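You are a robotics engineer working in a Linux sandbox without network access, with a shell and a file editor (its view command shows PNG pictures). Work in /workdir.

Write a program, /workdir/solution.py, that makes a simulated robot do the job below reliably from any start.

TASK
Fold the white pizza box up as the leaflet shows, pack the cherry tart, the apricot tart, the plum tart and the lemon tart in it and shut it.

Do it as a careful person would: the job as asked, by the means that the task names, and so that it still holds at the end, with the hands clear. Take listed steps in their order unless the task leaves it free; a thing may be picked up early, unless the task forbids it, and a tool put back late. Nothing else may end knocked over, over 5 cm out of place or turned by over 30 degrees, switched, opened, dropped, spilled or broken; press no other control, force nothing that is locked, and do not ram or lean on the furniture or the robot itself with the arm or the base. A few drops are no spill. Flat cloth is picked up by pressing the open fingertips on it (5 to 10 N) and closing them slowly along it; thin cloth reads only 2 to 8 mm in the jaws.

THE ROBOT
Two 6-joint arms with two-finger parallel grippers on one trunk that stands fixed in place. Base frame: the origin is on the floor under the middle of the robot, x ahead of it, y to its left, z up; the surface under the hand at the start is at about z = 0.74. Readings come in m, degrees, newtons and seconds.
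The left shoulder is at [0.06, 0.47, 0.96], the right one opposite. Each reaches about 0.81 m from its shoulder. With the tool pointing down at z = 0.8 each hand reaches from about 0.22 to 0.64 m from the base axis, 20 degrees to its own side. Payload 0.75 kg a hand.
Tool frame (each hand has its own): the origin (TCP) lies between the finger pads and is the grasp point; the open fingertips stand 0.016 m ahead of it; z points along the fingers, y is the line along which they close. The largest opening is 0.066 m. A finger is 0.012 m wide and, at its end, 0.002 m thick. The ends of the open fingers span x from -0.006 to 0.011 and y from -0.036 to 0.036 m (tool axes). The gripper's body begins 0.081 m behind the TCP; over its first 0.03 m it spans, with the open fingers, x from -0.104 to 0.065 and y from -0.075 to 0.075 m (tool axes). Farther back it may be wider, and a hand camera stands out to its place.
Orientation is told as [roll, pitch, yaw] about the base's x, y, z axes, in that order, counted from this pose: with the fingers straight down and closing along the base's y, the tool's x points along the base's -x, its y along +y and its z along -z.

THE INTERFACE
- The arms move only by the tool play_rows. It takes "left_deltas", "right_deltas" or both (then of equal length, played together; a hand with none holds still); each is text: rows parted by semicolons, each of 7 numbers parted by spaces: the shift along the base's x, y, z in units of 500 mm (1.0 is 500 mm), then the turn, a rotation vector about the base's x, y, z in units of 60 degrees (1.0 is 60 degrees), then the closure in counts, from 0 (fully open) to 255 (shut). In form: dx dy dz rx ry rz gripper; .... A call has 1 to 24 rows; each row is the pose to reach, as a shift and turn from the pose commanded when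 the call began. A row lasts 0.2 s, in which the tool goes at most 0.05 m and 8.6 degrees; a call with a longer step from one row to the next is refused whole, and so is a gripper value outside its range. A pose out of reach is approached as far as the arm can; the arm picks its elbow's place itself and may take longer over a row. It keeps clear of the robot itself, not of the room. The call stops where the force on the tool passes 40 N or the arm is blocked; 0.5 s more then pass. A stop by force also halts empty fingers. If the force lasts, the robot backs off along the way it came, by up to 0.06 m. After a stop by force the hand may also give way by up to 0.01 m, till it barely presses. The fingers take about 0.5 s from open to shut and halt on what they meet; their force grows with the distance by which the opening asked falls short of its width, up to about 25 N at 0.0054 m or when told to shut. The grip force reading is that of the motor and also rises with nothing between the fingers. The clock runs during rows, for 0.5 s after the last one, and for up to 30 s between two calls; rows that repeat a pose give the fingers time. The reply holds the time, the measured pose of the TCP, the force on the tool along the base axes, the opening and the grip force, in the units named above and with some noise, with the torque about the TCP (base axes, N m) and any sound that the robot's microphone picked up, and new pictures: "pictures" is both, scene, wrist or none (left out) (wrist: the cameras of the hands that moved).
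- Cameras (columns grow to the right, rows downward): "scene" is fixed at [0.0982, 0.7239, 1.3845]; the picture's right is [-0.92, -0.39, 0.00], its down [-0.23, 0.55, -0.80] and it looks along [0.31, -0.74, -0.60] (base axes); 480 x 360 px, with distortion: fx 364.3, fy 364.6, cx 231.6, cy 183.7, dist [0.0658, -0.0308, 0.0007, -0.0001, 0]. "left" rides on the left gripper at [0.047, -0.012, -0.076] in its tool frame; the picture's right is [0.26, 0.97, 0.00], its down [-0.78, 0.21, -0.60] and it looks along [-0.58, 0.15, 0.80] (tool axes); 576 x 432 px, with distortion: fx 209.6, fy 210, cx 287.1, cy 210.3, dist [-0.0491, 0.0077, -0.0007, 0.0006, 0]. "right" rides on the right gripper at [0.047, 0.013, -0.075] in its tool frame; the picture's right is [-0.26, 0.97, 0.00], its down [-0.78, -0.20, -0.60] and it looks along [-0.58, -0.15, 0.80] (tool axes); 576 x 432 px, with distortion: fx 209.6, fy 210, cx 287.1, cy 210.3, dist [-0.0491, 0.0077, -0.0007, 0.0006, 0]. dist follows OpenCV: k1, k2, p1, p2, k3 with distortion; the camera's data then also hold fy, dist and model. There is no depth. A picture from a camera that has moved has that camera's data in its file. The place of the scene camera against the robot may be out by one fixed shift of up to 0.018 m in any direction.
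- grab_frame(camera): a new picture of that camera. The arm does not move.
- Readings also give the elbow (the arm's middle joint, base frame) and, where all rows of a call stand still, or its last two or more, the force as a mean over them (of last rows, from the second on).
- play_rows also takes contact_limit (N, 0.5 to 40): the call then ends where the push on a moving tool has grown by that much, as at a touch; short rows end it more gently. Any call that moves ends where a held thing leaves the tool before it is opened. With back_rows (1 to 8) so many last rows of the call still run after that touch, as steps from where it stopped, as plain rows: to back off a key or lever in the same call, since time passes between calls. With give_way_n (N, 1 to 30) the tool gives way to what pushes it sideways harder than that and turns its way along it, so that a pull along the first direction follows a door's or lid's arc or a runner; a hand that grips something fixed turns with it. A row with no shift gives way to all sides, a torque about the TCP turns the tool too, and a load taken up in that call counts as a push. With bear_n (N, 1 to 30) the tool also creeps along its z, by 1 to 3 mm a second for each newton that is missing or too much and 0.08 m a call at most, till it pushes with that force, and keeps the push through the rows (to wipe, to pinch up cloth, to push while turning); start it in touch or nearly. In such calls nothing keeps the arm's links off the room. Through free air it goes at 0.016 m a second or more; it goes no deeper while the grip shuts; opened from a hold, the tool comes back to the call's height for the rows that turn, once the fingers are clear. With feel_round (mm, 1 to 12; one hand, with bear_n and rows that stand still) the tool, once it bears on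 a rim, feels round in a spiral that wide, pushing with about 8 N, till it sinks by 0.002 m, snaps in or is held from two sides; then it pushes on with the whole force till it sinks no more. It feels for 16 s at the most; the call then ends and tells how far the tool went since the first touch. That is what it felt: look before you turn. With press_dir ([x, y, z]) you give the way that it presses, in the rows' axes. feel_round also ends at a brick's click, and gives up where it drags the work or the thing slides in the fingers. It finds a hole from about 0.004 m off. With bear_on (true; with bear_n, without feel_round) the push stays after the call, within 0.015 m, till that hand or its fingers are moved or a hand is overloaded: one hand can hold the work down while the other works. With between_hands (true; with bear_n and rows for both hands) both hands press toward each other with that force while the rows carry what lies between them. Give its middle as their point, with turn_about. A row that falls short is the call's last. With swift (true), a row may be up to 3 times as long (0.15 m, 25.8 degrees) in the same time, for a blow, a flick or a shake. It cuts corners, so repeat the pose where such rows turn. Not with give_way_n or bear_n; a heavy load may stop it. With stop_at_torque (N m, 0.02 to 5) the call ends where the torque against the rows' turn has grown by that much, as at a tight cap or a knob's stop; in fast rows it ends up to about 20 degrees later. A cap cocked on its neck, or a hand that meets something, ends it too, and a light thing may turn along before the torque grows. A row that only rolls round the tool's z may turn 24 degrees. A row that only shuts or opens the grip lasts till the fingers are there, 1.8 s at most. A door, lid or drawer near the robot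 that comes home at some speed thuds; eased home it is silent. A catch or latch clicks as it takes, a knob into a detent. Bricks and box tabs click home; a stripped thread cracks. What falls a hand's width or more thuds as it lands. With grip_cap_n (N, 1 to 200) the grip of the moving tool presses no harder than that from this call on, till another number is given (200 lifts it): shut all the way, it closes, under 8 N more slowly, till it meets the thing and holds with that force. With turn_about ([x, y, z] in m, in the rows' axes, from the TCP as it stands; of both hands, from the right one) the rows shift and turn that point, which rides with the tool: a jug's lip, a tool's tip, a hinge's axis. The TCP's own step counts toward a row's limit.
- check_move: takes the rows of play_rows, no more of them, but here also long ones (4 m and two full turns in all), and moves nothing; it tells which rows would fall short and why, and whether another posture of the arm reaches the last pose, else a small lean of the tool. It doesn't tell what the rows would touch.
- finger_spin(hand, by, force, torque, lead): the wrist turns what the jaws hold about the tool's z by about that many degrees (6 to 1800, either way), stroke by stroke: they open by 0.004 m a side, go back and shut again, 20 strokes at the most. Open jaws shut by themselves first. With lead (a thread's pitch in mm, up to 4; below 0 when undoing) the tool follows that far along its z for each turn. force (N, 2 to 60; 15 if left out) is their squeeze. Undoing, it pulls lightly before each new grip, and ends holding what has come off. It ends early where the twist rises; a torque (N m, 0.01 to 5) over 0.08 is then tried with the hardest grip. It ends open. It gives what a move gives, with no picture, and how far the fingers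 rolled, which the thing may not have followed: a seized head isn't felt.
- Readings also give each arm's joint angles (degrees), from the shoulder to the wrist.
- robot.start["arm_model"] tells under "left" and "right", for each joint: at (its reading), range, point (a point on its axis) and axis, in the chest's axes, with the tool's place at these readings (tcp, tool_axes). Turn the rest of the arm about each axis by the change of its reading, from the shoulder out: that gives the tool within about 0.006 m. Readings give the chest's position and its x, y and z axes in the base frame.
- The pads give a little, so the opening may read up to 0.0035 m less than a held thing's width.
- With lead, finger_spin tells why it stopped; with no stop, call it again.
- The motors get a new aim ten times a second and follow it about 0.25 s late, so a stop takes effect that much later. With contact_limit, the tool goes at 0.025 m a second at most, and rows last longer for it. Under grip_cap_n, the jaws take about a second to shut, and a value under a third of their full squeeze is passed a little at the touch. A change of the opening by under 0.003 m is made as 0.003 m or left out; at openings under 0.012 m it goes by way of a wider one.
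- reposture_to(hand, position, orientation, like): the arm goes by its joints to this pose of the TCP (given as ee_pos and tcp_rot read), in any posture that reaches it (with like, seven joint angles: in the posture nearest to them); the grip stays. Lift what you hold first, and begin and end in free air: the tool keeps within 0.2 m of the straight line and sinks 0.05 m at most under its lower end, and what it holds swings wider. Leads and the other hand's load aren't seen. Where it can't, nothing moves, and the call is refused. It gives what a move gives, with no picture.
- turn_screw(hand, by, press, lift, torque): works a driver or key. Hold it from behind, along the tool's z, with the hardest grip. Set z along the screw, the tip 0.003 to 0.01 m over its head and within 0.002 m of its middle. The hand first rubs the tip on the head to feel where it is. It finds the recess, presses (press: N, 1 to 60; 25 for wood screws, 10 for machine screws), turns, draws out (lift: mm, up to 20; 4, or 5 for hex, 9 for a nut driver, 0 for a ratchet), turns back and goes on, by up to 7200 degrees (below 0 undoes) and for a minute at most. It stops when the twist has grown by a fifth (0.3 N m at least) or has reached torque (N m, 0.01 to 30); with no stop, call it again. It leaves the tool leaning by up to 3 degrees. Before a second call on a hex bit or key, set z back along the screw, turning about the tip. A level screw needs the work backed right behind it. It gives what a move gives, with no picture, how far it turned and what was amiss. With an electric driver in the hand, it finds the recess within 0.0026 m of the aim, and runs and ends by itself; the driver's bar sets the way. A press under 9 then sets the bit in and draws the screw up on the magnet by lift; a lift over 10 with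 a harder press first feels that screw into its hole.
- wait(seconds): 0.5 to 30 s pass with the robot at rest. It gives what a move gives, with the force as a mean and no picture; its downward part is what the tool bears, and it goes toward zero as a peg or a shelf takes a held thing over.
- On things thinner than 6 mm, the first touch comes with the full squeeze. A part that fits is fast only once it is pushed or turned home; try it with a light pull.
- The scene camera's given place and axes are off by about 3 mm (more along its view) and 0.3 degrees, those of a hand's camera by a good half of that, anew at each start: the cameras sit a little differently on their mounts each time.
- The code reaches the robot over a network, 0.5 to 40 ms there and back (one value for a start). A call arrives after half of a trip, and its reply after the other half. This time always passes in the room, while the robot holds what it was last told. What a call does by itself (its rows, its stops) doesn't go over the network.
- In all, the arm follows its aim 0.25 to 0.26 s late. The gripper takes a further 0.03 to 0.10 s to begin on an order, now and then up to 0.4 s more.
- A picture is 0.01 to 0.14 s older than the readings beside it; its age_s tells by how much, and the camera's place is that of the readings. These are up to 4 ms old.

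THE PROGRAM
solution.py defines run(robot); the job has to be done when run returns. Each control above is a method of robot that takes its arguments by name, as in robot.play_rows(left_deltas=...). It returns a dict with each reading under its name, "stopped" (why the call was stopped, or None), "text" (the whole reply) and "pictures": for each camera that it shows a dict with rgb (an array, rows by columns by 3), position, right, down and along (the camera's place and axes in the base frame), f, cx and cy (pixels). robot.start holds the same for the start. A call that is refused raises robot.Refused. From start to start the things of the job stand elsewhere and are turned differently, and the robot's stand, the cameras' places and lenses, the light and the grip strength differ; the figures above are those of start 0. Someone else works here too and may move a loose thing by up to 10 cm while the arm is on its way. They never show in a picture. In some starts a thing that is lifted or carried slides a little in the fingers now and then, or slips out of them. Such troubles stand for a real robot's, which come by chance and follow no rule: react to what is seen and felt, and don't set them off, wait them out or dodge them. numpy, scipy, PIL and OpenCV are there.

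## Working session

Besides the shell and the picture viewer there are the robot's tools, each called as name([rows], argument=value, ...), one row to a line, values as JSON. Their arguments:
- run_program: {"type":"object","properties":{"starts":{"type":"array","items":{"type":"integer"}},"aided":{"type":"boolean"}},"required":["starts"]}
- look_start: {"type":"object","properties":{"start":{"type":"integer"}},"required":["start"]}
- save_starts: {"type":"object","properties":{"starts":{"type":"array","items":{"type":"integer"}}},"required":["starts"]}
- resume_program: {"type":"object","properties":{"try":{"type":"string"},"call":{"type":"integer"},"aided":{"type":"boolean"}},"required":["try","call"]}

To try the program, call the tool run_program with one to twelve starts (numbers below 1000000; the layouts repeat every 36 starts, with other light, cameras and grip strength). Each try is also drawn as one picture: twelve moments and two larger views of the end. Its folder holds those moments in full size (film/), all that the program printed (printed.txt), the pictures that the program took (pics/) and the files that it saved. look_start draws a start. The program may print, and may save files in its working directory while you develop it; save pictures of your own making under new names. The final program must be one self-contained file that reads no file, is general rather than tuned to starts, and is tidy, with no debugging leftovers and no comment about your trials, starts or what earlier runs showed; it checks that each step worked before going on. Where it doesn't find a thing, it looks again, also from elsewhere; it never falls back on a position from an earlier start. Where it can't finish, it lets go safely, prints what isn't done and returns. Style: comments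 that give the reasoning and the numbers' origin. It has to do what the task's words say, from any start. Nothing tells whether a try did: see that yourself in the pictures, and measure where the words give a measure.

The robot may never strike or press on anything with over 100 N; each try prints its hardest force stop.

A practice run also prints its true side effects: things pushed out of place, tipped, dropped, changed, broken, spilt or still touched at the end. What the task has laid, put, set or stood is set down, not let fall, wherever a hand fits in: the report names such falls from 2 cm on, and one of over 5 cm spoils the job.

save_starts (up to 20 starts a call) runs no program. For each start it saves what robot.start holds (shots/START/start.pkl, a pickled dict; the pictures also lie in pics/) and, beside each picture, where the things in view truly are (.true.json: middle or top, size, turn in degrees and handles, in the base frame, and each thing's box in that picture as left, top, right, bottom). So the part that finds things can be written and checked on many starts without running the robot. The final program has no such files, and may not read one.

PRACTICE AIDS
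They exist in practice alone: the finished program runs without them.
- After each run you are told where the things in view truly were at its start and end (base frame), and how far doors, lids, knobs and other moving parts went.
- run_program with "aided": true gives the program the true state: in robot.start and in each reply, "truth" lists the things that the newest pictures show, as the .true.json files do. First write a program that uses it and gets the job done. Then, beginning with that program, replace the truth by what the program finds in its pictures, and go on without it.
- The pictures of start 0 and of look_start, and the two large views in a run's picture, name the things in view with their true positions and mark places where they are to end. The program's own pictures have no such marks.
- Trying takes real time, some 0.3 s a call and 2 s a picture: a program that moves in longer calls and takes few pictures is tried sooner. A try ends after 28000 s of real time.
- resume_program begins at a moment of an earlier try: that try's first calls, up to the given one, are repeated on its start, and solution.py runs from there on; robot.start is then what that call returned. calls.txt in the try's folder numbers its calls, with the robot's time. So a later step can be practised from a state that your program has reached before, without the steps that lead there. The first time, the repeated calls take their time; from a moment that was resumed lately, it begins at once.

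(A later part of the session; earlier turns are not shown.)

```bash
cd /workdir && cat src/p1_arm.py src/p2_box.py
```

```text
"""Fold a pizza box from its flat blank, pack four tarts in it and shut it."""

import re
from functools import partial
from typing import NamedTuple

import cv2
import numpy as np
from scipy.ndimage import gaussian_filter1d, map_coordinates
from scipy.spatial.transform import Rotation

MM = 0.001
DEG = np.pi / 180
UP = np.array([0.0, 0.0, 1.0])
HANDS = ("left", "right")
TABLE = 0.74                            # height of the work surface
DOWNWARD = np.diag([-1.0, 1.0, -1.0])   # tool axes at roll = pitch = yaw = 0
JOINTS = [0, 1, 3, 4, 5, 6]             # the third of the seven readings is a dummy


def sin(degrees):
    return np.sin(degrees * DEG)


def cos(degrees):
    return np.cos(degrees * DEG)


def unit(v):
    return np.asarray(v, float) / np.linalg.norm(v)


def skew(v):
    return np.array([[0, -v[2], v[1]], [v[2], 0, -v[0]], [-v[1], v[0], 0]])


def turn(v):
    """Rotation matrix of a rotation vector."""
    angle = np.sqrt(v[0] ** 2 + v[1] ** 2 + v[2] ** 2)
    k = skew(v) / max(angle, 1e-12)
    return np.eye(3) + np.sin(angle) * k + (1 - np.cos(angle)) * k @ k


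def turn_of(R):
    return Rotation.from_matrix(R).as_rotvec()


def tool_axes(reading):
    return Rotation.from_euler("xyz", reading, degrees=True).as_matrix() @ DOWNWARD


class Chain:
    """Kinematics of one arm; joint angles are in radians."""

    def __init__(self, model, chest):
        self.axis = [unit(model["axis"][j]) for j in JOINTS]
        self.point = [np.add(model["point"][j], chest) for j in JOINTS]
        self.zero = np.radians(model["at"])[JOINTS]
        self.limits = np.radians(model["range"])[JOINTS]
        self.tcp = np.add(model["tcp"], chest)
        self.tool = Rotation.from_matrix(np.transpose(model["tool_axes"])).as_matrix()

    def forward(self, q):
        """TCP, tool axes, and each joint's axis and place."""
        R, t, axes, points = np.eye(3), np.zeros(3), [], []
        for axis, point, angle in zip(self.axis, self.point, q - self.zero):
            axes.append(R @ axis)
            points.append(R @ point + t)
            R = R @ turn(axis * angle)
            t = points[-1] - R @ point
        return R @ self.tcp + t, R @ self.tool, np.array(axes), np.array(points)

    def inverse(self, p, R, q):
        """Joint angles near q for a pose, and by how much they miss it (m)."""
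        q = np.array(q, float)
        for _ in range(40):
            p1, R1, axes, points = self.forward(q)
            error = np.r_[p - p1, 0.2 * turn_of(R @ R1.T)]
            if np.abs(error).max() < 2e-6:
                break
            J = np.vstack([np.cross(axes, p1 - points).T, 0.2 * axes.T])
            step = np.linalg.solve(J.T @ J + 1e-6 * np.eye(6), J.T @ error)
            q = np.clip(q + step / max(1.0, np.abs(step).max() / 0.3), *self.limits.T)
        return q, np.linalg.norm(error)


TIP = np.array([4.5, 0.0, 16.0]) * MM   # middle of the fingertips in the tool frame
FULL_WIDTH = 66                         # mm
SOFTNESS = np.array([0.3, 0.27, 0.16, 0.7, 0.5, 1.0]) * DEG     # of the joints, per N m; measured

# What is learnt about each arm from the pictures, with the spread expected beforehand:
# joint zero errors, shift and turn of its foot, shift and turn of its camera on the hand,
# flex of the joints under the hand's weight (per metre of lever), and what is left over at
# the joints in the present posture.
ZERO, FOOT_SHIFT, FOOT_TURN = slice(0, 6), slice(6, 9), slice(9, 12)
EYE_SHIFT, EYE_TURN, FLEX, PLAY = slice(12, 15), slice(15, 18), slice(18, 24), slice(24, 30)
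JOINT_PLAY = 0.3 * DEG
ARM_SPREAD = np.r_[np.array([1, 1, 1, 2.5, 2, 3.5]) * DEG, [5 * MM] * 3, [0.5 * DEG] * 3,
                   [1.8 * MM] * 3, [0.2 * DEG] * 3, np.array([0.01, 2, 2, 8, 5, 0.01]) * DEG, [JOINT_PLAY] * 6]


def levers(p, R, axes, points):
    """Lever of the hand's weight (0.12 m behind the TCP) about each joint."""
    return np.einsum("ij,ij->i", np.cross(p - 0.12 * R[:, 2] - points, -UP), axes)


class Arm:
    """One arm: its readings, and the map between them and the true pose of the hand."""

    def __init__(self, name, start, errors):
        self.name = name
        self.chain = Chain(start["arm_model"][name], start["chest position"])
        self.errors = errors            # view into the estimator's state
        self.read(start)
        self.goal = self.q.copy()       # joint angles last aimed at
        self.sent = self.chain.forward(self.q)[:2]      # pose last commanded
        self.way = np.zeros(6)          # direction in which each joint last turned
        self.trim = np.zeros((2, 6))    # learnt extra lead per direction and joint
        self.opening = FULL_WIDTH       # opening last asked for (mm)
        self.push = np.zeros(3)         # force last asked of the fingertips

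    def read(self, reply):
        self.reading = np.array(reply[self.name + "_ee_pos"]), tool_axes(reply[self.name + "_tcp_rot"])
        near = np.radians(reply[self.name + "_joint angles"])[JOINTS]
        self.q = self.chain.inverse(*self.reading, near)[0]
        self.width = reply[self.name + "_width"]

    def true_pose(self, q):
        """Like Chain.forward, with the learnt errors applied."""
        e, foot = self.errors, self.chain.point[0]
        p, R, axes, points = self.chain.forward(q + e[ZERO] + e[PLAY] + e[FLEX] * levers(*self.chain.forward(q)))
        T = turn(e[FOOT_TURN])
        shift = foot + e[FOOT_SHIFT]
        return T @ (p - foot) + shift, T @ R, axes @ T.T, (points - foot) @ T.T + shift

    def tip_pose(self, q=None):
        p, R = self.true_pose(self.q if q is None else q)[:2]
        return p + R @ TIP, R

    def joints_for(self, tip, R, near):
        """Readings at which the fingertips truly are at this pose, and the miss (m)."""
        e, foot = self.errors, self.chain.point[0]
        T = turn(e[FOOT_TURN]).T
        q, miss = self.chain.inverse(T @ (tip - R @ TIP - foot - e[FOOT_SHIFT]) + foot, T @ R, near + e[ZERO])
        q = q - e[ZERO] - e[PLAY]
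        return q - e[FLEX] * levers(*self.chain.forward(q)), miss

    def lead(self, q, way):
        """How far the command must lie beyond q for the joints to arrive at q.

        A soft joint sags under the hand's weight and trails by its friction, which at the
        shoulder grows with the load. The figures are measured, in degrees.
        """
        lever = levers(*self.chain.forward(q))
        sag = np.array([0, 3.05, 1.1, 6, 2, 0]) * lever
        friction = np.array([0.18, 0.5 + 1.4 * abs(lever[1]), 0.45, 0.2, 0.2, 0.2])
        trim = self.trim.mean(0) + way * (self.trim[1] - self.trim[0]) / 2
        return (way * friction - sag) * DEG + trim

    def give(self, q, push):
        """How far the joints give way when the fingertips push with this force."""
        p, R, axes, points = self.chain.forward(q)
        return SOFTNESS * (np.cross(axes, p + R @ TIP - points) @ push)

    def command(self, goal, opening, push, gliding):
        """Make this the arm's aim; return the place, axes and opening to command for it."""
        q = goal + self.give(goal, push)
        turned = np.where(np.abs(goal - self.goal) > 0.05 * DEG, goal - self.goal,
                          q - self.goal - self.give(self.goal, self.push))
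        self.way = np.clip(self.way + turned / (0.1 * DEG), -1, 1)
        self.goal, self.opening, self.push = goal, opening, push
        return *self.chain.forward(q + self.lead(q, self.way * gliding))[:2], opening

    def learn(self):
        """At rest in free air: take what the joints fell short by into their lead."""
        short = np.clip(self.goal - self.q, -0.6 * DEG, 0.6 * DEG)
        self.trim += 0.7 * short * np.array([1 - self.way, 1 + self.way]) / 2
        self.goal = self.q.copy()

    def slacken(self, force):
        """After a stop the robot aims at where the arm is, with the load that it still bears."""
        self.sent = self.chain.forward(self.q + self.lead(self.q, np.zeros(6)) + self.give(self.q, -force))[:2]

    def halt(self, force):
        self.slacken(force)
        self.goal, self.push = self.q.copy(), -force


# ---------------------------------------------------------------------------------------------
# The box. Its frame lies in the middle of the floor, half way through the card, with y toward
# the lid. All figures are millimetres measured on the flat blank; "+" and "-" name the two
# halves along x.

CARD = 2.8 * MM
SIDES = (-1, 1)


def strip(half, y0, y1):
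    return [(-half, y0), (half, y0), (half, y1), (-half, y1)]


def make_panels():
    """name -> (parent, point on the hinge, hinge axis, convex outline)."""
    panels = {
        "floor": (None, (0, 0), (1, 0), strip(91.5, -96.6, 96.6)),
        "front": ("floor", (0, -96.6), (-1, 0), strip(91.5, -144.6, -96.6)),
        "top": ("front", (0, -144.6), (-1, 0), strip(88.5, -151.4, -144.6)),
        "inner": ("top", (0, -151.4), (-1, 0), [(-87, -199), (87, -199), (88.4, -151.4), (-88.4, -151.4)]),
        "back": ("floor", (0, 96.6), (1, 0), strip(91.5, 96.6, 144.6)),
        "lid": ("back", (0, 144.6), (1, 0), strip(86.9, 144.6, 327.4)),
        "flap": ("lid", (0, 327.4), (1, 0), [(-82, 327.4), (82, 327.4), (72, 367), (-72, 367)]),
    }
    for s in SIDES:
        def mirrored(points):
            return [(s * x, y) for x, y in points][::s]
        side = named("side", s)
        panels[side] = ("floor", (s * 91.5, 0), (0, -s), mirrored(
            [(91.5, -93.2), (139.5, -93.2), (139.5, 93.2), (91.5, 93.2)]))
        panels[named("front ear", s)] = (side, (0, -93.2), (-1, 0), mirrored(
            [(94, -153.6), (129.5, -153.6), (137.8, -132), (137.8, -93.2), (94, -93.2)]))
        panels[named("back ear", s)] = (side, (0, 93.2), (1, 0), mirrored(
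            [(94, 93.2), (138, 93.2), (138, 127), (128.6, 148), (94, 148)]))
        panels[named("wing", s)] = ("lid", (s * 86.9, 0), (0, -s), mirrored(
            [(86.9, 149), (99, 153), (112, 166.5), (127, 193.5), (127, 304.3), (86.9, 321)]))
    return {name: (parent, np.r_[point, 0] * MM, np.r_[axis, 0.0], np.array(outline) * MM)
            for name, (parent, point, axis, outline) in panels.items()}


def named(part, s):
    return part + ("+" if s > 0 else "-")


PANELS = make_panels()
NAMES = list(PANELS)
# The angles at which the tabs hold these folds once they have clicked into their slots
LOCKED_FOLDS = {"front": 89.5, "top": 84, "inner": 95.5, "side-": 89, "side+": 89, "front ear-": 89.6, "front ear+": 89.6}


def lineage(name):
    return [] if name == "floor" else lineage(PANELS[name][0]) + [name]


def panel_frames(R, origin, angles):
    """name -> (R, t) that carries a point of the flat blank to its place; angles by NAMES."""
    frames = {"floor": (R, origin)}
    for name, angle in zip(NAMES[1:], angles[1:]):
        parent, point, axis, _ = PANELS[name]
        Rp, tp = frames[parent]
        Rc = Rp @ turn(axis * angle)
        frames[name] = Rc, tp + Rp @ point - Rc @ point
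    return frames


def outline_edges(outline):
    """Start, direction, outward normal and length of each edge of an anticlockwise outline."""
    step = np.roll(outline, -1, 0) - outline
    length = np.linalg.norm(step, axis=1)
    along = step / length[:, None]
    return outline, along, along[:, ::-1] * [1, -1], length


EDGES = {name: outline_edges(PANELS[name][3]) for name in NAMES}


def on_hinge(name, point):
    _, origin, axis, _ = PANELS[name]
    return name != "floor" and abs(np.cross(axis, np.r_[point, 0] - origin)[2]) < 0.1 * MM


def make_marks():
    """Points along the lines that show in a picture: (panel, point, outward normal, kind)."""
    marks = []
    for k, name in enumerate(NAMES[1:], 1):
        children = [c for c in NAMES if PANELS[c][0] == name]
        for start, along, out, length in zip(*EDGES[name]):
            middle = start + along * length / 2
            if length < 15 * MM or any(on_hinge(c, middle) for c in children):
                continue
            kind = HINGE if on_hinge(name, middle) else CUT if "lid" in lineage(name) and abs(out[0]) < 0.7 else FLUTED
            for t in np.linspace(4 * MM, length - 4 * MM, max(2, int(length / (5.5 * MM)))):
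                point = start + along * t
                if name == "inner" and out[1] < -0.9:       # two tabs stand out by 3 mm
                    if min(abs(abs(point[0]) - x * MM) for x in (33.5, 67.5)) < 3 * MM:
                        continue
                    point = point + out * 3 * MM * (33.5 * MM < abs(point[0]) < 67.5 * MM)
                marks.append((k, *point, 0, *out, 0, kind))
    for x in np.arange(38, 66, 4.5):                        # the two slots in the floor
        marks += [(0, s * x * MM, -89.8 * MM, 0, 0, 1, 0, SLOT) for s in SIDES]
    marks = np.array(marks)
    return marks[:, 0].astype(int), marks[:, 1:4], marks[:, 4:7], marks[:, 7].astype(int)


# Most cuts lay the flutes bare, a brown band; those across the lid look white.
CUT, FLUTED, HINGE, SLOT = range(4)
MARK_PANEL, MARK_POINT, MARK_OUT, MARK_KIND = make_marks()
MARK_IN_HEM = (MARK_KIND == SLOT) | np.array(["front ear" in NAMES[k] for k in MARK_PANEL])
MOVED_BY = np.array([[hinge in lineage(name) for hinge in NAMES] for name in NAMES])


def first_hit(frames, eye, points):
    """Panel that the ray from eye through each point meets first (-1: none), and how far off."""
    rays = points - eye
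    rays = rays / np.linalg.norm(rays, axis=1)[:, None]
    which, reach = np.full(len(rays), -1), np.full(len(rays), np.inf)
    for k, name in enumerate(NAMES):
        R, t = frames[name]
        origin, local = R.T @ (eye - t), rays @ R
        far = -origin[2] / np.where(np.abs(local[:, 2]) < 1e-6, 1e-6, local[:, 2])
        start, _, out, _ = EDGES[name]
        outside = ((origin[:2] + far[:, None] * local[:, :2]) @ out.T - (start * out).sum(1)).max(1)
        hit = (far > 0) & (far < reach) & (outside < 0)
        which[hit], reach[hit] = k, far[hit]
    return which, reach
```

```bash
cd /workdir && cat src/p3_see.py
```

```text
# ---------------------------------------------------------------------------------------------
# Seeing. One Kalman filter holds the errors of both arms and of the scene camera, the place of
# the box and the angle of each fold. Every picture corrects it by the card's edges.

def block(xs, ys, zs):
    return np.array([(x, y, z) for x in xs for y in ys for z in zs]) * MM


def finger_corners(width, s):
    """Corners of a finger in the tool frame: a wedge that thickens toward its root."""
    w = width / 2 / MM
    levels = [((-0.5, 9.5), (0, 2.5), 16), ((-12, 25), (2, 21), -36), ((-17, 32), (3, 25), -49), ((-19, 27), (4, 26), -68)]
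    return np.vstack([block(xs, [s * (w + y) for y in ys], [z]) for xs, ys, z in levels])


def arm_solids(arm):
    """Corner points of convex solids that cover an arm: those that its own camera may see, and the rest."""
    p, R, _, points = arm.true_pose(arm.q)
    jaws = [finger_corners(arm.width, s) for s in SIDES]
    if arm.opening == 0 and arm.width > 30 * MM:        # a tart is between them
        jaws.append(block((-22, 28), (-28, 28), (0, 22)))
    body = [block((-35, 35), (-70, 70), (-70, -125)), block((-110, 65), (-25, 25), (-75, -135)),
            block((-35, 35), (-35, 35), (-125, -225))]
    cube = block((-45, 45), (-45, 45), (-45, 45))
    links = [np.vstack([points[a] + cube, points[b] + cube]) for a, b in ((0, 1), (1, 2), (2, 4))]
    return [solid @ R.T + p for solid in jaws] + links[:2], [solid @ R.T + p for solid in body] + links[2:]


# The robot's own shelf, just over the table; in short lengths, since a long one bends in the lens
SHELF = [block((50, 178), (y, y + 110), (765, 810)) for y in range(-550, 550, 110)]
CELL = 3 * MM       # PLAN is a grid over all of the table that the arms can reach
PLAN = np.stack(np.meshgrid(np.arange(0.08, 0.82, CELL), np.arange(-0.74, 0.74, CELL), indexing="ij"), 2)


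class View:
    """One picture with its lens; the camera's pose comes from the filter."""

    def __init__(self, picture, arm=None):
        self.arm = arm
        self.rgb = cv2.GaussianBlur(picture["rgb"].astype(np.float32), (0, 0), 0.7)
        self.shade = np.log(self.rgb.mean(2) + 12)
        self.warmth = (self.rgb[..., 0] - self.rgb[..., 2]) / (self.rgb.sum(2) + 30)
        self.focal = np.array([picture["f"], picture.get("fy", picture["f"])])
        self.centre = np.array([picture["cx"], picture["cy"]])
        self.dist = np.array(picture.get("dist", np.zeros(5)), float)
        axes = Rotation.from_matrix(np.column_stack([picture[k] for k in ("right", "down", "along")])).as_matrix()
        self.told = np.array(picture["position"], float), axes
        self.eye, self.axes = self.told
        if arm:
            self.q, (p, R) = arm.q.copy(), arm.reading
            self.mount = R.T @ (self.eye - p), R.T @ axes

    def project(self, points):
        """Pixels of points, and whether each lies before the camera and in the picture."""
        local = (points - self.eye) @ self.axes
        xy = local[:, :2] / np.maximum(local[:, 2:], 0.004)
        r2 = (xy ** 2).sum(1, keepdims=True)
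        k1, k2, p1, p2, k3 = self.dist
        r = np.minimum(r2, 3.5 if self.arm else 1.0)    # the lens model holds only so far out
        cross = 2 * xy[:, :1] * xy[:, 1:]
        tangential = (r2 == r) * (cross * [p1, p2] + (r + 2 * xy ** 2) * [p2, p1])
        pixels = (xy * (1 + r * (k1 + r * (k2 + r * k3))) + tangential) * self.focal + self.centre
        inside = (pixels > 3).all(1) & (pixels < np.array(self.shade.shape[::-1]) - 4).all(1)
        return pixels, inside & (local[:, 2] > 0.02)

    def plan(self, level, *layers):
        """Layers of the picture as they lie on a level plane (PLAN), and where that is in sight."""
        pixels, seen = self.project(np.column_stack([PLAN.reshape(-1, 2), np.full(PLAN.size // 2, level)]))
        pixels = pixels.astype(np.float32).reshape(PLAN.shape)
        hidden, *layers = (cv2.remap(layer, pixels, None, cv2.INTER_LINEAR) for layer in (self.hidden, *layers))
        steep = np.linalg.norm(PLAN - self.eye[:2], axis=2) < 2.5 * (self.eye[2] - level)
        return seen.reshape(steep.shape) & steep & (hidden == 0), *layers

    def hide(self, solids):
        """Mark the pixels behind these solids as unusable."""
        mask = np.zeros(self.shade.shape, np.uint8)
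        for corners in solids:
            depth = (corners - self.eye) @ self.axes[:, 2] - 0.005
            a, b = np.nonzero((depth[:, None] > 0) & (depth[None] <= 0))
            cuts = corners[a] + (corners[b] - corners[a]) * (depth[a] / (depth[a] - depth[b]))[:, None]
            front = np.vstack([corners[depth > 0], cuts])
            if len(front) > 2:
                # straight edges bend in the lens, so points between the corners count too
                between = np.vstack([(front[:, None] * t + front[None] * (1 - t)).reshape(-1, 3) for t in (0.25, 0.5)])
                pixels = np.clip(self.project(between)[0], -20000, 20000)
                cv2.fillConvexPoly(mask, cv2.convexHull(pixels.astype(np.int32)), 1)
        if self.arm:
            mask[int(0.8 * len(mask)):] = 1             # the finger rail
        self.hidden = cv2.dilate(mask, np.ones((11, 11) if self.arm else (5, 5), np.uint8))

    def across(self, points, along):
        """Pixels, image normals, and pixels per metre across lines through these points."""
        pixels, seen = self.project(points)
        slopes = np.stack([(self.project(points + 1e-4 * e)[0] - pixels) / 1e-4 for e in np.eye(3)], 2)
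        tangent = np.einsum("nij,nj->ni", slopes, along)
        normal = tangent[:, ::-1] * [1, -1] / (np.linalg.norm(tangent, axis=1)[:, None] + 1e-9)
        return pixels, seen, normal, np.einsum("ni,nij->nj", normal, slopes), np.linalg.norm(tangent, axis=1)

    def profiles(self, pixels, normal, half):
        """Brightness (log) and warmth across lines in half-pixel steps, and where they may be used."""
        steps = np.arange(-half, half + 0.1, 0.5)
        rows, cols = (pixels[:, i:i + 1] + normal[:, i:i + 1] * steps for i in (1, 0))
        shade, warmth = (sum(map_coordinates(layer, [rows + d * normal[:, :1], cols - d * normal[:, 1:]], order=1,
                                             mode="nearest") for d in (-2, 0, 2)) / 3
                         for layer in (self.shade, self.warmth))
        return steps, shade, warmth, map_coordinates(self.hidden, [rows, cols], order=0, cval=1) == 0


def peak(steps, score, strength):
    """Place of the best-scoring crest in each row of strengths, refined on a parabola."""
    a, b, c = strength[:, :-2], strength[:, 1:-1], strength[:, 2:]
    score = score[:, 1:-1] * (b >= a) * (b >= c)
    best = np.arange(len(score)), score.argmax(1)
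    shift = 0.25 * (a - c)[best] / np.minimum((a - 2 * b + c)[best], -1e-9)
    return steps[1:-1][best[1]] + np.clip(shift, -0.25, 0.25), score[best] > 0


ARM_STATE = {"left": slice(0, 30), "right": slice(30, 60)}
SCENE, PLACE, TILT, FOLDS = slice(60, 66), slice(66, 69), slice(69, 72), slice(72, 72 + len(NAMES))
SIZE = FOLDS.stop
YAW = TILT.start + 2
VAGUE = 12              # a fold in more doubt than this (degrees) is looked for, not just corrected
# A finger's outline as its camera sees it, from and to (tool frame, y outward from the pad):
# its end, its far ridge and its near ridge. Measured in pictures.
FINGER_LINES = np.array([[(8, -0.3, 16), (1, -0.3, 16)], [(-1.7, 0, 13), (-7.7, 1.5, -4)],
                         [(8.7, 6, 13), (13.3, 9.8, -4)]]) * MM


class World:
    def __init__(self, start):
        self.x = np.zeros(SIZE)
        self.x[PLACE.start + 2] = TABLE + CARD / 2
        self.P = np.diag(np.r_[ARM_SPREAD, ARM_SPREAD, [10 * MM] * 3, [0.3 * DEG] * 3, 0.02, 0.02, 0.3 * MM,
                               0.05 * DEG, 0.05 * DEG, 3 * DEG, [0.2 * DEG] * len(NAMES)] ** 2)
        self.arms = {hand: Arm(hand, start, self.x[ARM_STATE[hand]]) for hand in HANDS}
        self.locked = False             # whether the front wall's tabs are in their slots

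    # ---- the box as now believed

    @property
    def sense(self):
        """1 with the lid to the robot's left. With -1 the box's frame is mirrored, so that
        its x still points away from the robot and the hands merely swap their parts."""
        return 1 if np.cos(self.x[YAW]) > 0 else -1

    def box_axes(self):
        return turn(UP * self.x[YAW]) * [self.sense, 1, 1]

    def at(self, x, y, z=0.0):
        """Base-frame point for millimetres in the box's frame, z counted from the table."""
        return np.r_[self.x[PLACE][:2], TABLE] + self.towards(x, y, z) * MM

    def towards(self, x, y, z=0.0):
        return self.box_axes() @ np.array([x, y, z], float)

    def local(self, point):
        return self.box_axes().T @ (point - self.at(0, 0)) / MM

    def angle(self, name):
        return self.x[FOLDS][NAMES.index(name)] / DEG

    def doubt(self, name):
        k = FOLDS.start + NAMES.index(name)
        return np.sqrt(self.P[k, k]) / DEG

    def frames(self, **angles):
        folds = self.x[FOLDS].copy()
        for name, angle in angles.items():
            folds[NAMES.index(name)] = angle * DEG
        return panel_frames(turn(np.r_[self.x[TILT][:2], 0]) @ self.box_axes(), self.x[PLACE], folds)

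    def corners(self):
        """The corners of each panel as it now stands."""
        return [np.c_[PANELS[name][3], np.zeros(len(PANELS[name][3]))] @ R.T + t for name, (R, t) in self.frames().items()]

    def top(self):
        """Height of the box's highest corner over the table (mm)."""
        return (np.vstack(self.corners())[:, 2].max() - TABLE) / MM

    def reset(self, k, value, spread):
        self.x[k] = value
        self.P[k, :] = self.P[:, k] = 0
        self.P[k, k] = spread ** 2

    def expect(self, name, angle, spread):
        self.reset(FOLDS.start + NAMES.index(name), angle * DEG, spread * DEG)

    def lock(self):
        self.locked = True
        for name, angle in LOCKED_FOLDS.items():
            self.expect(name, angle, 0.3)

    def forget_play(self, arm):
        for k in np.arange(SIZE)[ARM_STATE[arm.name]][PLAY]:
            self.reset(k, 0, JOINT_PLAY)

    def loosen(self, shift, x=0, y=0):
        """Allow for the box having slid by (x, y), give or take shift (mm), for its raised folds
        having crept, and for the joints' play."""
        self.x[PLACE] += self.towards(x, y) * MM
        spread = np.zeros(SIZE)
        spread[PLACE][:2], spread[YAW] = shift * MM, shift / 3 * DEG
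        spread[FOLDS] = [DEG * (self.angle(name) > 3 and self.doubt(name) < 3 and not (self.locked and name in LOCKED_FOLDS))
                         for name in NAMES]
        for state in ARM_STATE.values():
            spread[state][PLAY] = JOINT_PLAY / 3
        self.P += np.diag(spread ** 2)

    # ---- cameras

    def view(self, name, picture):
        view = View(picture, self.arms.get(name))
        self.aim(view)
        solids = list(SHELF)
        for hand, arm in self.arms.items():
            ahead, behind = arm_solids(arm)
            solids += ahead if hand == name else ahead + behind
        view.hide(solids)
        return view

    def aim(self, view):
        """Set the view's true pose; return how its shift and turn follow the state."""
        by_state = np.zeros((6, SIZE))
        if view.arm is None:
            view.eye, view.axes = view.told[0] + self.x[SCENE][:3], turn(self.x[SCENE][3:]) @ view.told[1]
            by_state[:, SCENE] = np.eye(6)
            return by_state
        arm, e = view.arm, view.arm.errors
        p, R, axes, points = arm.true_pose(view.q)
        view.eye, view.axes = p + R @ (view.mount[0] + e[EYE_SHIFT]), R @ turn(e[EYE_TURN]) @ view.mount[1]
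        J = by_state[:, ARM_STATE[arm.name]]
        J[:, ZERO] = J[:, PLAY] = np.vstack([np.cross(axes, view.eye - points).T, axes.T])
        J[:, FLEX] = J[:, ZERO] * levers(p, R, axes, points)
        J[:3, FOOT_SHIFT], J[:3, EYE_SHIFT], J[3:, EYE_TURN] = np.eye(3), R, R
        J[:, FOOT_TURN] = np.vstack([-skew(view.eye - points[0]), np.eye(3)])
        return by_state

    # ---- measuring

    def marks_in(self, view, frames, chosen):
        """Those of the chosen marks that this view should show, and what each should look like."""
        if self.angle("top") + self.angle("inner") > 170:
            chosen = chosen & ~MARK_IN_HEM
        panel, kind = MARK_PANEL[chosen], MARK_KIND[chosen]
        Rs, ts = (np.array([frames[name][i] for name in NAMES]) for i in (0, 1))
        R = Rs[panel]
        points = np.einsum("nij,nj->ni", R, MARK_POINT[chosen]) + ts[panel]
        out, face = np.einsum("nij,nj->ni", R, MARK_OUT[chosen]), R[:, :, 2]
        _, seen, normal, slope, stretch = view.across(points, np.cross(face, out))
        scale = np.linalg.norm(slope, axis=1) + 1e-9
        facing = (slope * out).sum(1) / scale
        normal, slope = (v * np.where(facing < 0, -1, 1)[:, None] for v in (normal, slope))
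        back = view.eye - points
        thick = (slope * face).sum(1) * CARD            # pixels that the cut covers
        band = (kind == FLUTED) & ((back * out).sum(1) > 0) & (np.abs(thick) > 2.5)
        # a band is seen even edge-on, so its line of sight is tried a little clear of the card
        seen &= (band | (np.abs(facing) > 0.08)) & (
            first_hit(frames, view.eye, points + out * MM * band[:, None])[1] > np.linalg.norm(back, axis=1) - 4 * MM)
        # white card ends at the face that lies farther out in the picture; at a brown cut, at the nearer face
        nearer = points + face * (np.sign((back * face).sum(1)) * CARD / 2)[:, None]
        rim = points + face * (np.sign(thick) * CARD / 2)[:, None]
        beyond = slope / scale[:, None] ** 2
        behind = first_hit(frames, view.eye, rim + 1.5 * beyond)[0]
        level = (behind >= 0) & (np.abs((Rs[behind, :, 2] * face).sum(1)) > 0.97)
        line = (kind == SLOT) | (kind == HINGE) & level
        clear = (behind < 0) & (first_hit(frames, view.eye, rim + 5 * beyond)[0] < 0) & ~line & ~band
        step = (behind >= 0) & ~level & ~line & ~band
        near_face = line | step & (kind == HINGE) | (kind == FLUTED)
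        points = np.where(band[:, None], points, np.where(near_face[:, None], nearer, rim))
        # beyond x = 0.63 the white leaflet or the wall may lie behind an edge, so that it needn't show
        ground = view.eye[:2] - back[:, :2] * ((view.eye[2] - TABLE) / np.maximum(back[:, 2], 1e-6))[:, None]
        dark = (ground[:, 0] < 0.63) & (np.abs(ground[:, 1]) < 0.6)
        marks = dict(panel=panel, points=points, pixels=view.project(points)[0], normal=normal, slope=slope,
                     clear=clear, band=band, slot=kind == SLOT, line=line, sure=clear | band | (kind == SLOT),
                     due=clear & dark | band | (kind == SLOT),
                     weight=np.minimum(1.0, stretch * 5.5 * MM / 7))    # crowded marks repeat one another
        return {key: value[seen & (clear | band | line | step)] for key, value in marks.items()}

    def strengths(self, view, marks, half):
        """How much each place across the marks looks as it should; 1 is the least that counts."""
        steps, shade, warmth, usable = view.profiles(marks["pixels"], marks["normal"], half + 4)
        fall = -2 * gaussian_filter1d(shade, 1.5, axis=1, order=1)
        dip, ridge = (gaussian_filter1d(v - v.mean(1, keepdims=True), 5, axis=1, order=2, truncate=5) * 25
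                      for v in (shade, -warmth))
        clear, band, slot, line = (marks[key][:, None] for key in ("clear", "band", "slot", "line"))
        # card is over twice as bright as the table; folds and creases differ by a few per cent
        strength = np.select([clear, band, slot, line], [fall / 0.06, ridge / 0.012, dip / 0.05, dip / 0.008],
                             np.abs(fall) / 0.012)
        strength[~marks["sure"][:, None] & (gaussian_filter1d(np.abs(fall), 4, axis=1) > 0.07)] = 0
        return steps[8:-8], strength[:, 8:-8] * usable[:, 8:-8], usable[:, 8:-8]

    def jacobian(self, view, frames, marks):
        """Change of each mark's place across its line with the state."""
        points, slope = marks["points"], marks["slope"]
        H = -np.hstack([slope, np.cross(points - view.eye, slope)]) @ self.aim(view)
        H[:, PLACE], H[:, TILT] = slope, np.cross(points - self.x[PLACE], slope)
        for k, name in enumerate(NAMES[1:], 1):
            (R, t), (_, point, axis, _) = frames[name], PANELS[name]
            lever = np.cross(points - R @ point - t, slope) @ (R @ axis) * self.sense
            H[:, FOLDS.start + k] = MOVED_BY[marks["panel"], k] * lever
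        return H

    def vague(self):
        return np.sqrt(np.diag(self.P)[FOLDS]) > VAGUE * DEG

    def update(self, views):
        """Fit the state to the views. Returns the share of the card's outline found in place."""
        start, inverse = self.x.copy(), np.linalg.inv(self.P)
        chosen = ~MOVED_BY[MARK_PANEL][:, self.vague()].any(1)
        # the search band starts as wide as the doubt and narrows to the sharpness of an edge
        for narrow in (1, 0.8, 0.6, 0.45, 0.3, 0.2, 0.12, 0.06, 0, 0):
            frames, information, pull, tally = self.frames(), inverse.copy(), inverse @ (start - self.x), np.zeros(2)
            for view in views:
                self.aim(view)
                marks = self.marks_in(view, frames, chosen)
                if not len(marks["panel"]):
                    continue
                H = self.jacobian(view, frames, marks)
                wide = 1.2 + narrow * np.minimum(np.sqrt(((H @ self.P) * H).sum(1)), 16)
                steps, strength, usable = self.strengths(view, marks, np.ceil(2.5 * wide.max()))
                near = np.exp(-0.5 * (steps / (1.5 * wide[:, None])) ** 2) * (np.abs(steps) < 2.5 * wide[:, None])
                offset, ok = peak(steps, np.sqrt(np.maximum(strength, 0)) * (strength > 1) * near, strength)
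                ok &= marks["sure"] | (wide < 4)        # faint lines are mistaken from afar
                noise = np.where(marks["sure"], 1.0, 2.5) * np.maximum(1, wide / 2)
                weight = ok * marks["weight"] / noise ** 2 / (1 + (offset / wide) ** 2) ** 2
                information += (H * weight[:, None]).T @ H
                pull += H.T @ (weight * offset)
                counted = marks["due"] * usable[:, len(steps) // 2] * marks["weight"]
                tally += (counted * ok * (np.abs(offset) < 2)).sum(), counted.sum()
            self.x += np.linalg.solve(information, pull)
        self.P = np.linalg.inv(information)
        for view in views:
            self.aim(view)
        return tally[0] / max(tally[1], 10)

    def agreement(self, views, frames, chosen):
        """Chosen marks that are found near their place, less half of those that are missing."""
        total = 0.0
        for view in views:
            marks = self.marks_in(view, frames, chosen)
            if len(marks["panel"]):
                _, strength, usable = self.strengths(view, marks, 3)
                found = np.clip(strength.max(1) - 0.5, 0, 1)
                total += (marks["weight"] * usable.all(1) * np.select([marks["due"], marks["sure"]], [1.5 * found - 0.5, found], 0.2 * found - 0.1)).sum()
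        return total

    def scan(self, views, name):
        """The angle at which a vague fold best agrees with the views; None if none does."""
        k = NAMES.index(name)
        others = self.vague() & (np.arange(len(NAMES)) != k)
        chosen = MOVED_BY[MARK_PANEL, k] & ~MOVED_BY[MARK_PANEL][:, others].any(1)
        middle, doubt = self.angle(name), self.doubt(name)
        angles = np.arange(max(-3, middle - 2 * doubt), min(110, middle + 2 * doubt), 2.0)
        scores = np.array([self.agreement(views, self.frames(**{name: angle}), chosen) for angle in angles])
        scores = gaussian_filter1d(scores, 0.7)
        return angles[scores.argmax()] if scores.max() > 1.5 else None

    def fit(self, views):
        """Like update, but vague folds are looked for first, with the box fitted without them."""
        names = [name for name, vague in zip(NAMES, self.vague()) if vague]
        if names:
            before = self.x.copy(), self.P.copy()
            self.update(views)
            found = {}
            for name in names:
                angle = self.scan(views, name)
                if angle is not None:
                    found[name] = angle
                    self.expect(name, angle, 4)
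            self.x[:], self.P = before
            for name, angle in found.items():
                self.expect(name, angle, 4)
        return self.update(views)

    # ---- finding the box afresh

    def likeness(self, view, card):
        """For each cell of PLAN: how well the card's outline would fit with the box shifted there."""
        half = 150
        shape = np.zeros((2 * half + 1,) * 2, np.uint8)
        for corners in self.corners():
            rays = corners - view.eye
            shadow = view.eye + rays * ((TABLE - view.eye[2]) / np.minimum(rays[:, 2], -0.02))[:, None]
            cells = (shadow - self.x[PLACE])[:, 1::-1] / CELL + half
            cv2.fillConvexPoly(shape, np.round(np.clip(cells, -5000, 5000)).astype(np.int32), 1)
        around = cv2.dilate(shape, np.ones((17, 17), np.uint8)) - shape
        template = shape / max(shape.sum(), 1) - around / max(around.sum(), 1)
        return cv2.filter2D(card, -1, template.astype(np.float32), borderType=cv2.BORDER_CONSTANT)

    def search(self, views, turns, reach, blur):
        """Place and yaw, within these turns (degrees) and reach (m) of the present ones, at which
        the bright patch in the views best fits the box. The views may disagree by blur (m)."""
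        cards = []
        for view in views:
            seen, shade, warmth = view.plan(TABLE, view.shade, view.warmth)
            seen &= warmth < np.median(view.warmth) + 0.08      # neither crust nor a wooden floor
            levels = np.clip(shade * 40, 0, 255).astype(np.uint8)
            split = cv2.threshold(levels[seen], 0, 255, cv2.THRESH_OTSU)[0] if seen.any() else 0
            cards.append((np.where(levels > split, 1, -1) * seen).astype(np.float32))
        within = np.linalg.norm(PLAN - self.x[PLACE][:2], axis=2) < reach
        slack = np.ones((2 * int(blur / CELL) + 1,) * 2, np.uint8)
        yaw, results = self.x[YAW], []
        for change in turns:
            self.x[YAW] = yaw + change * DEG
            maps = [self.likeness(view, card) for view, card in zip(views, cards)]
            score = np.where(within, sum(cv2.dilate(m, slack) + m / 2 for m in maps), -np.inf)
            results.append((score.max(), *PLAN.reshape(-1, 2)[score.argmax()], self.x[YAW]))
        self.x[YAW] = yaw
        return max(results)[1:]

    def place(self, x, y, yaw, shift, turned):
        self.reset(PLACE.start, x, shift * MM)
        self.reset(PLACE.start + 1, y, shift * MM)
        self.reset(YAW, yaw, turned * DEG)

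    # ---- the fingertips

    def sight_fingertips(self, view):
        """Learn from the outline of the open fingers how the camera sits; False if it doesn't show."""
        arm, prior = view.arm, self.x.copy()
        lines = np.vstack([FINGER_LINES * [1, s, 1] + [0, s * arm.width / 2, 0] for s in SIDES])
        along = np.repeat(lines[:, 1] - lines[:, 0], 5, 0)
        points = np.repeat(lines[:, 0], 5, 0) + along * np.tile(np.linspace(0.1, 0.9, 5), 6)[:, None]
        inside = np.repeat(lines.reshape(2, -1, 3).mean(1), 15, 0)
        for half in (11, 6, 3, 3):
            self.aim(view)
            p, R = arm.true_pose(view.q)[:2]
            pixels, _, normal, slope, _ = view.across(points @ R.T + p, along @ R.T)
            outward = np.sign(((pixels - view.project(inside @ R.T + p)[0]) * normal).sum(1))
            steps, shade = view.profiles(pixels, normal * outward[:, None], half + 4)[:2]
            rise = gaussian_filter1d(np.exp(shade), 1.5, axis=1, order=1)[:, 8:-8]
            offset, ok = peak(steps[8:-8], rise * (rise > 0.03 * np.exp(shade[:, 8:-8])), rise)
            H = np.zeros((len(points), SIZE))
            H[:, ARM_STATE[arm.name]][:, EYE_SHIFT] = -slope @ R
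            H[:, ARM_STATE[arm.name]][:, EYE_TURN] = -np.cross(points @ R.T + p - view.eye, slope) @ R
            noise = np.where(ok, 0.4 + 0.6 * np.abs(offset) / np.sqrt(half), 1e3)
            gain = self.P @ H.T @ np.linalg.inv(H @ self.P @ H.T + np.diag(noise ** 2))
            self.x[:] = prior + gain @ (offset * outward + H @ (self.x - prior))
        if np.sum(ok & (np.abs(offset) < 0.7)) < 24:
            self.x[:] = prior
            return False
        self.P -= gain @ H @ self.P
        return True


def table_edge(view):
    """The x at which the grey table begins, if the view shows the wooden floor before it; else 0."""
    seen, warmth = view.plan(TABLE, view.warmth)
    x, y = np.moveaxis(PLAN, 2, 0)
    seen &= np.abs(y) < 0.55
    if not seen[x > 0.35].any():
        return 0.0
    # Card is 0.04 warmer than the table, wood 0.13. So is a tart, but that is far shorter than 0.15 m.
    wood = seen & (warmth > np.median(warmth[seen & (x > 0.35)]) + 0.08)
    floor = (wood.sum(1) > np.maximum(0.4 * seen.sum(1), 0.15 / CELL)) & (x[:, 0] < 0.335)
    return (x[:, 0] * floor).max()


# ---- the tarts: dark cups, 56 mm wide and 22 mm high, with a rim of crust round the filling

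TART_RADIUS, TART_TOP = 28 * MM, 21 * MM
# In the order of packing: hue of each filling (degrees, the table taken as grey), the log of its
# red against that of its crust, and its saturation; and by how much these vary.
FILLINGS = {"cherry": (2, -0.37, 0.8), "apricot": (28, 0.06, 0.87), "plum": (-8, -0.85, 0.48), "lemon": (47, 0.08, 0.8)}
FILLING_SPREAD = np.array([10, 0.2, 0.1])


def ring(inner, outer):
    radius = np.hypot(*np.mgrid[-15:16, -15:16]) * CELL
    weights = np.clip(np.minimum(radius - inner, outer - radius) / CELL + 0.5, 0, 1)
    return (weights / weights.sum()).astype(np.float32)


def colour_of(filling, crust, table):
    """The figures of FILLINGS from these pixels. The glaze shines, so only the least blue quarter counts."""
    plain = filling[np.argsort(filling[:, 2])[:len(filling) // 4 + 1]].mean(0)
    red, green, blue = tint = plain / table
    return np.array([np.degrees(np.arctan2(np.sqrt(3) * (green - blue), 2 * red - green - blue)),
                     np.log((plain[0] + 8) / (np.median(crust[:, 0]) + 8)), np.ptp(tint) / tint.max()])


def find_tarts(view, level=TABLE):
    """name -> (middle, its spread in m) of the tarts standing on this level that the view shows."""
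    seen, warmth, rgb = view.plan(level + TART_TOP, view.warmth, view.rgb)
    if not seen.any():
        return {}
    crust = np.clip((warmth - np.median(warmth[seen]) - 0.05) / 0.1, 0, 1)
    kernels = ring(21 * MM, TART_RADIUS), ring(TART_RADIUS + MM, 36 * MM), ring(6 * MM, 15 * MM)
    shares = [np.maximum(cv2.filter2D(seen.astype(np.float32), -1, k), 1e-3) for k in kernels]
    rim, around = (cv2.filter2D(crust * seen, -1, kernels[k]) / shares[k] for k in (0, 1))
    score = (rim - around) * (np.minimum.reduce(shares) > 0.55)
    peaks = (score > 0.5) & (score == cv2.dilate(score, np.ones((15, 15), np.uint8)))
    guesses, found = [], {}
    for i, j in np.argwhere(peaks[2:-2, 2:-2]) + 2:
        near = slice(i - 2, i + 3), slice(j - 2, j + 3)
        weights = np.maximum(score[near] - 0.7 * score[i, j], 0)
        middle = np.einsum("ij,ijk->k", weights, PLAN[near]) / weights.sum()
        # an error of aim grows with the distance and with the slant of the view
        slanted = np.sum((np.r_[middle, level] - view.eye) ** 2) / (view.eye[2] - level)
        spread = MM + (0.02 if view.arm else 0.006) * slanted / shares[0][i, j] ** 2
        if spread < 16 * MM:
            radius = np.linalg.norm(PLAN - PLAN[i, j], axis=2) / MM
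            colour = colour_of(*(rgb[seen & (radius > a) & (radius < b)] for a, b in ((5, 19), (21, 27))), np.median(rgb[seen], 0))
            guesses += [(np.linalg.norm((colour - usual) / FILLING_SPREAD), name, middle, spread) for name, usual in FILLINGS.items()]
    for unlike, name, middle, spread in sorted(guesses, key=lambda guess: guess[0]):
        if unlike < 6 and name not in found and all(middle is not other for other, _ in found.values()):
            found[name] = middle, spread
    return found
```

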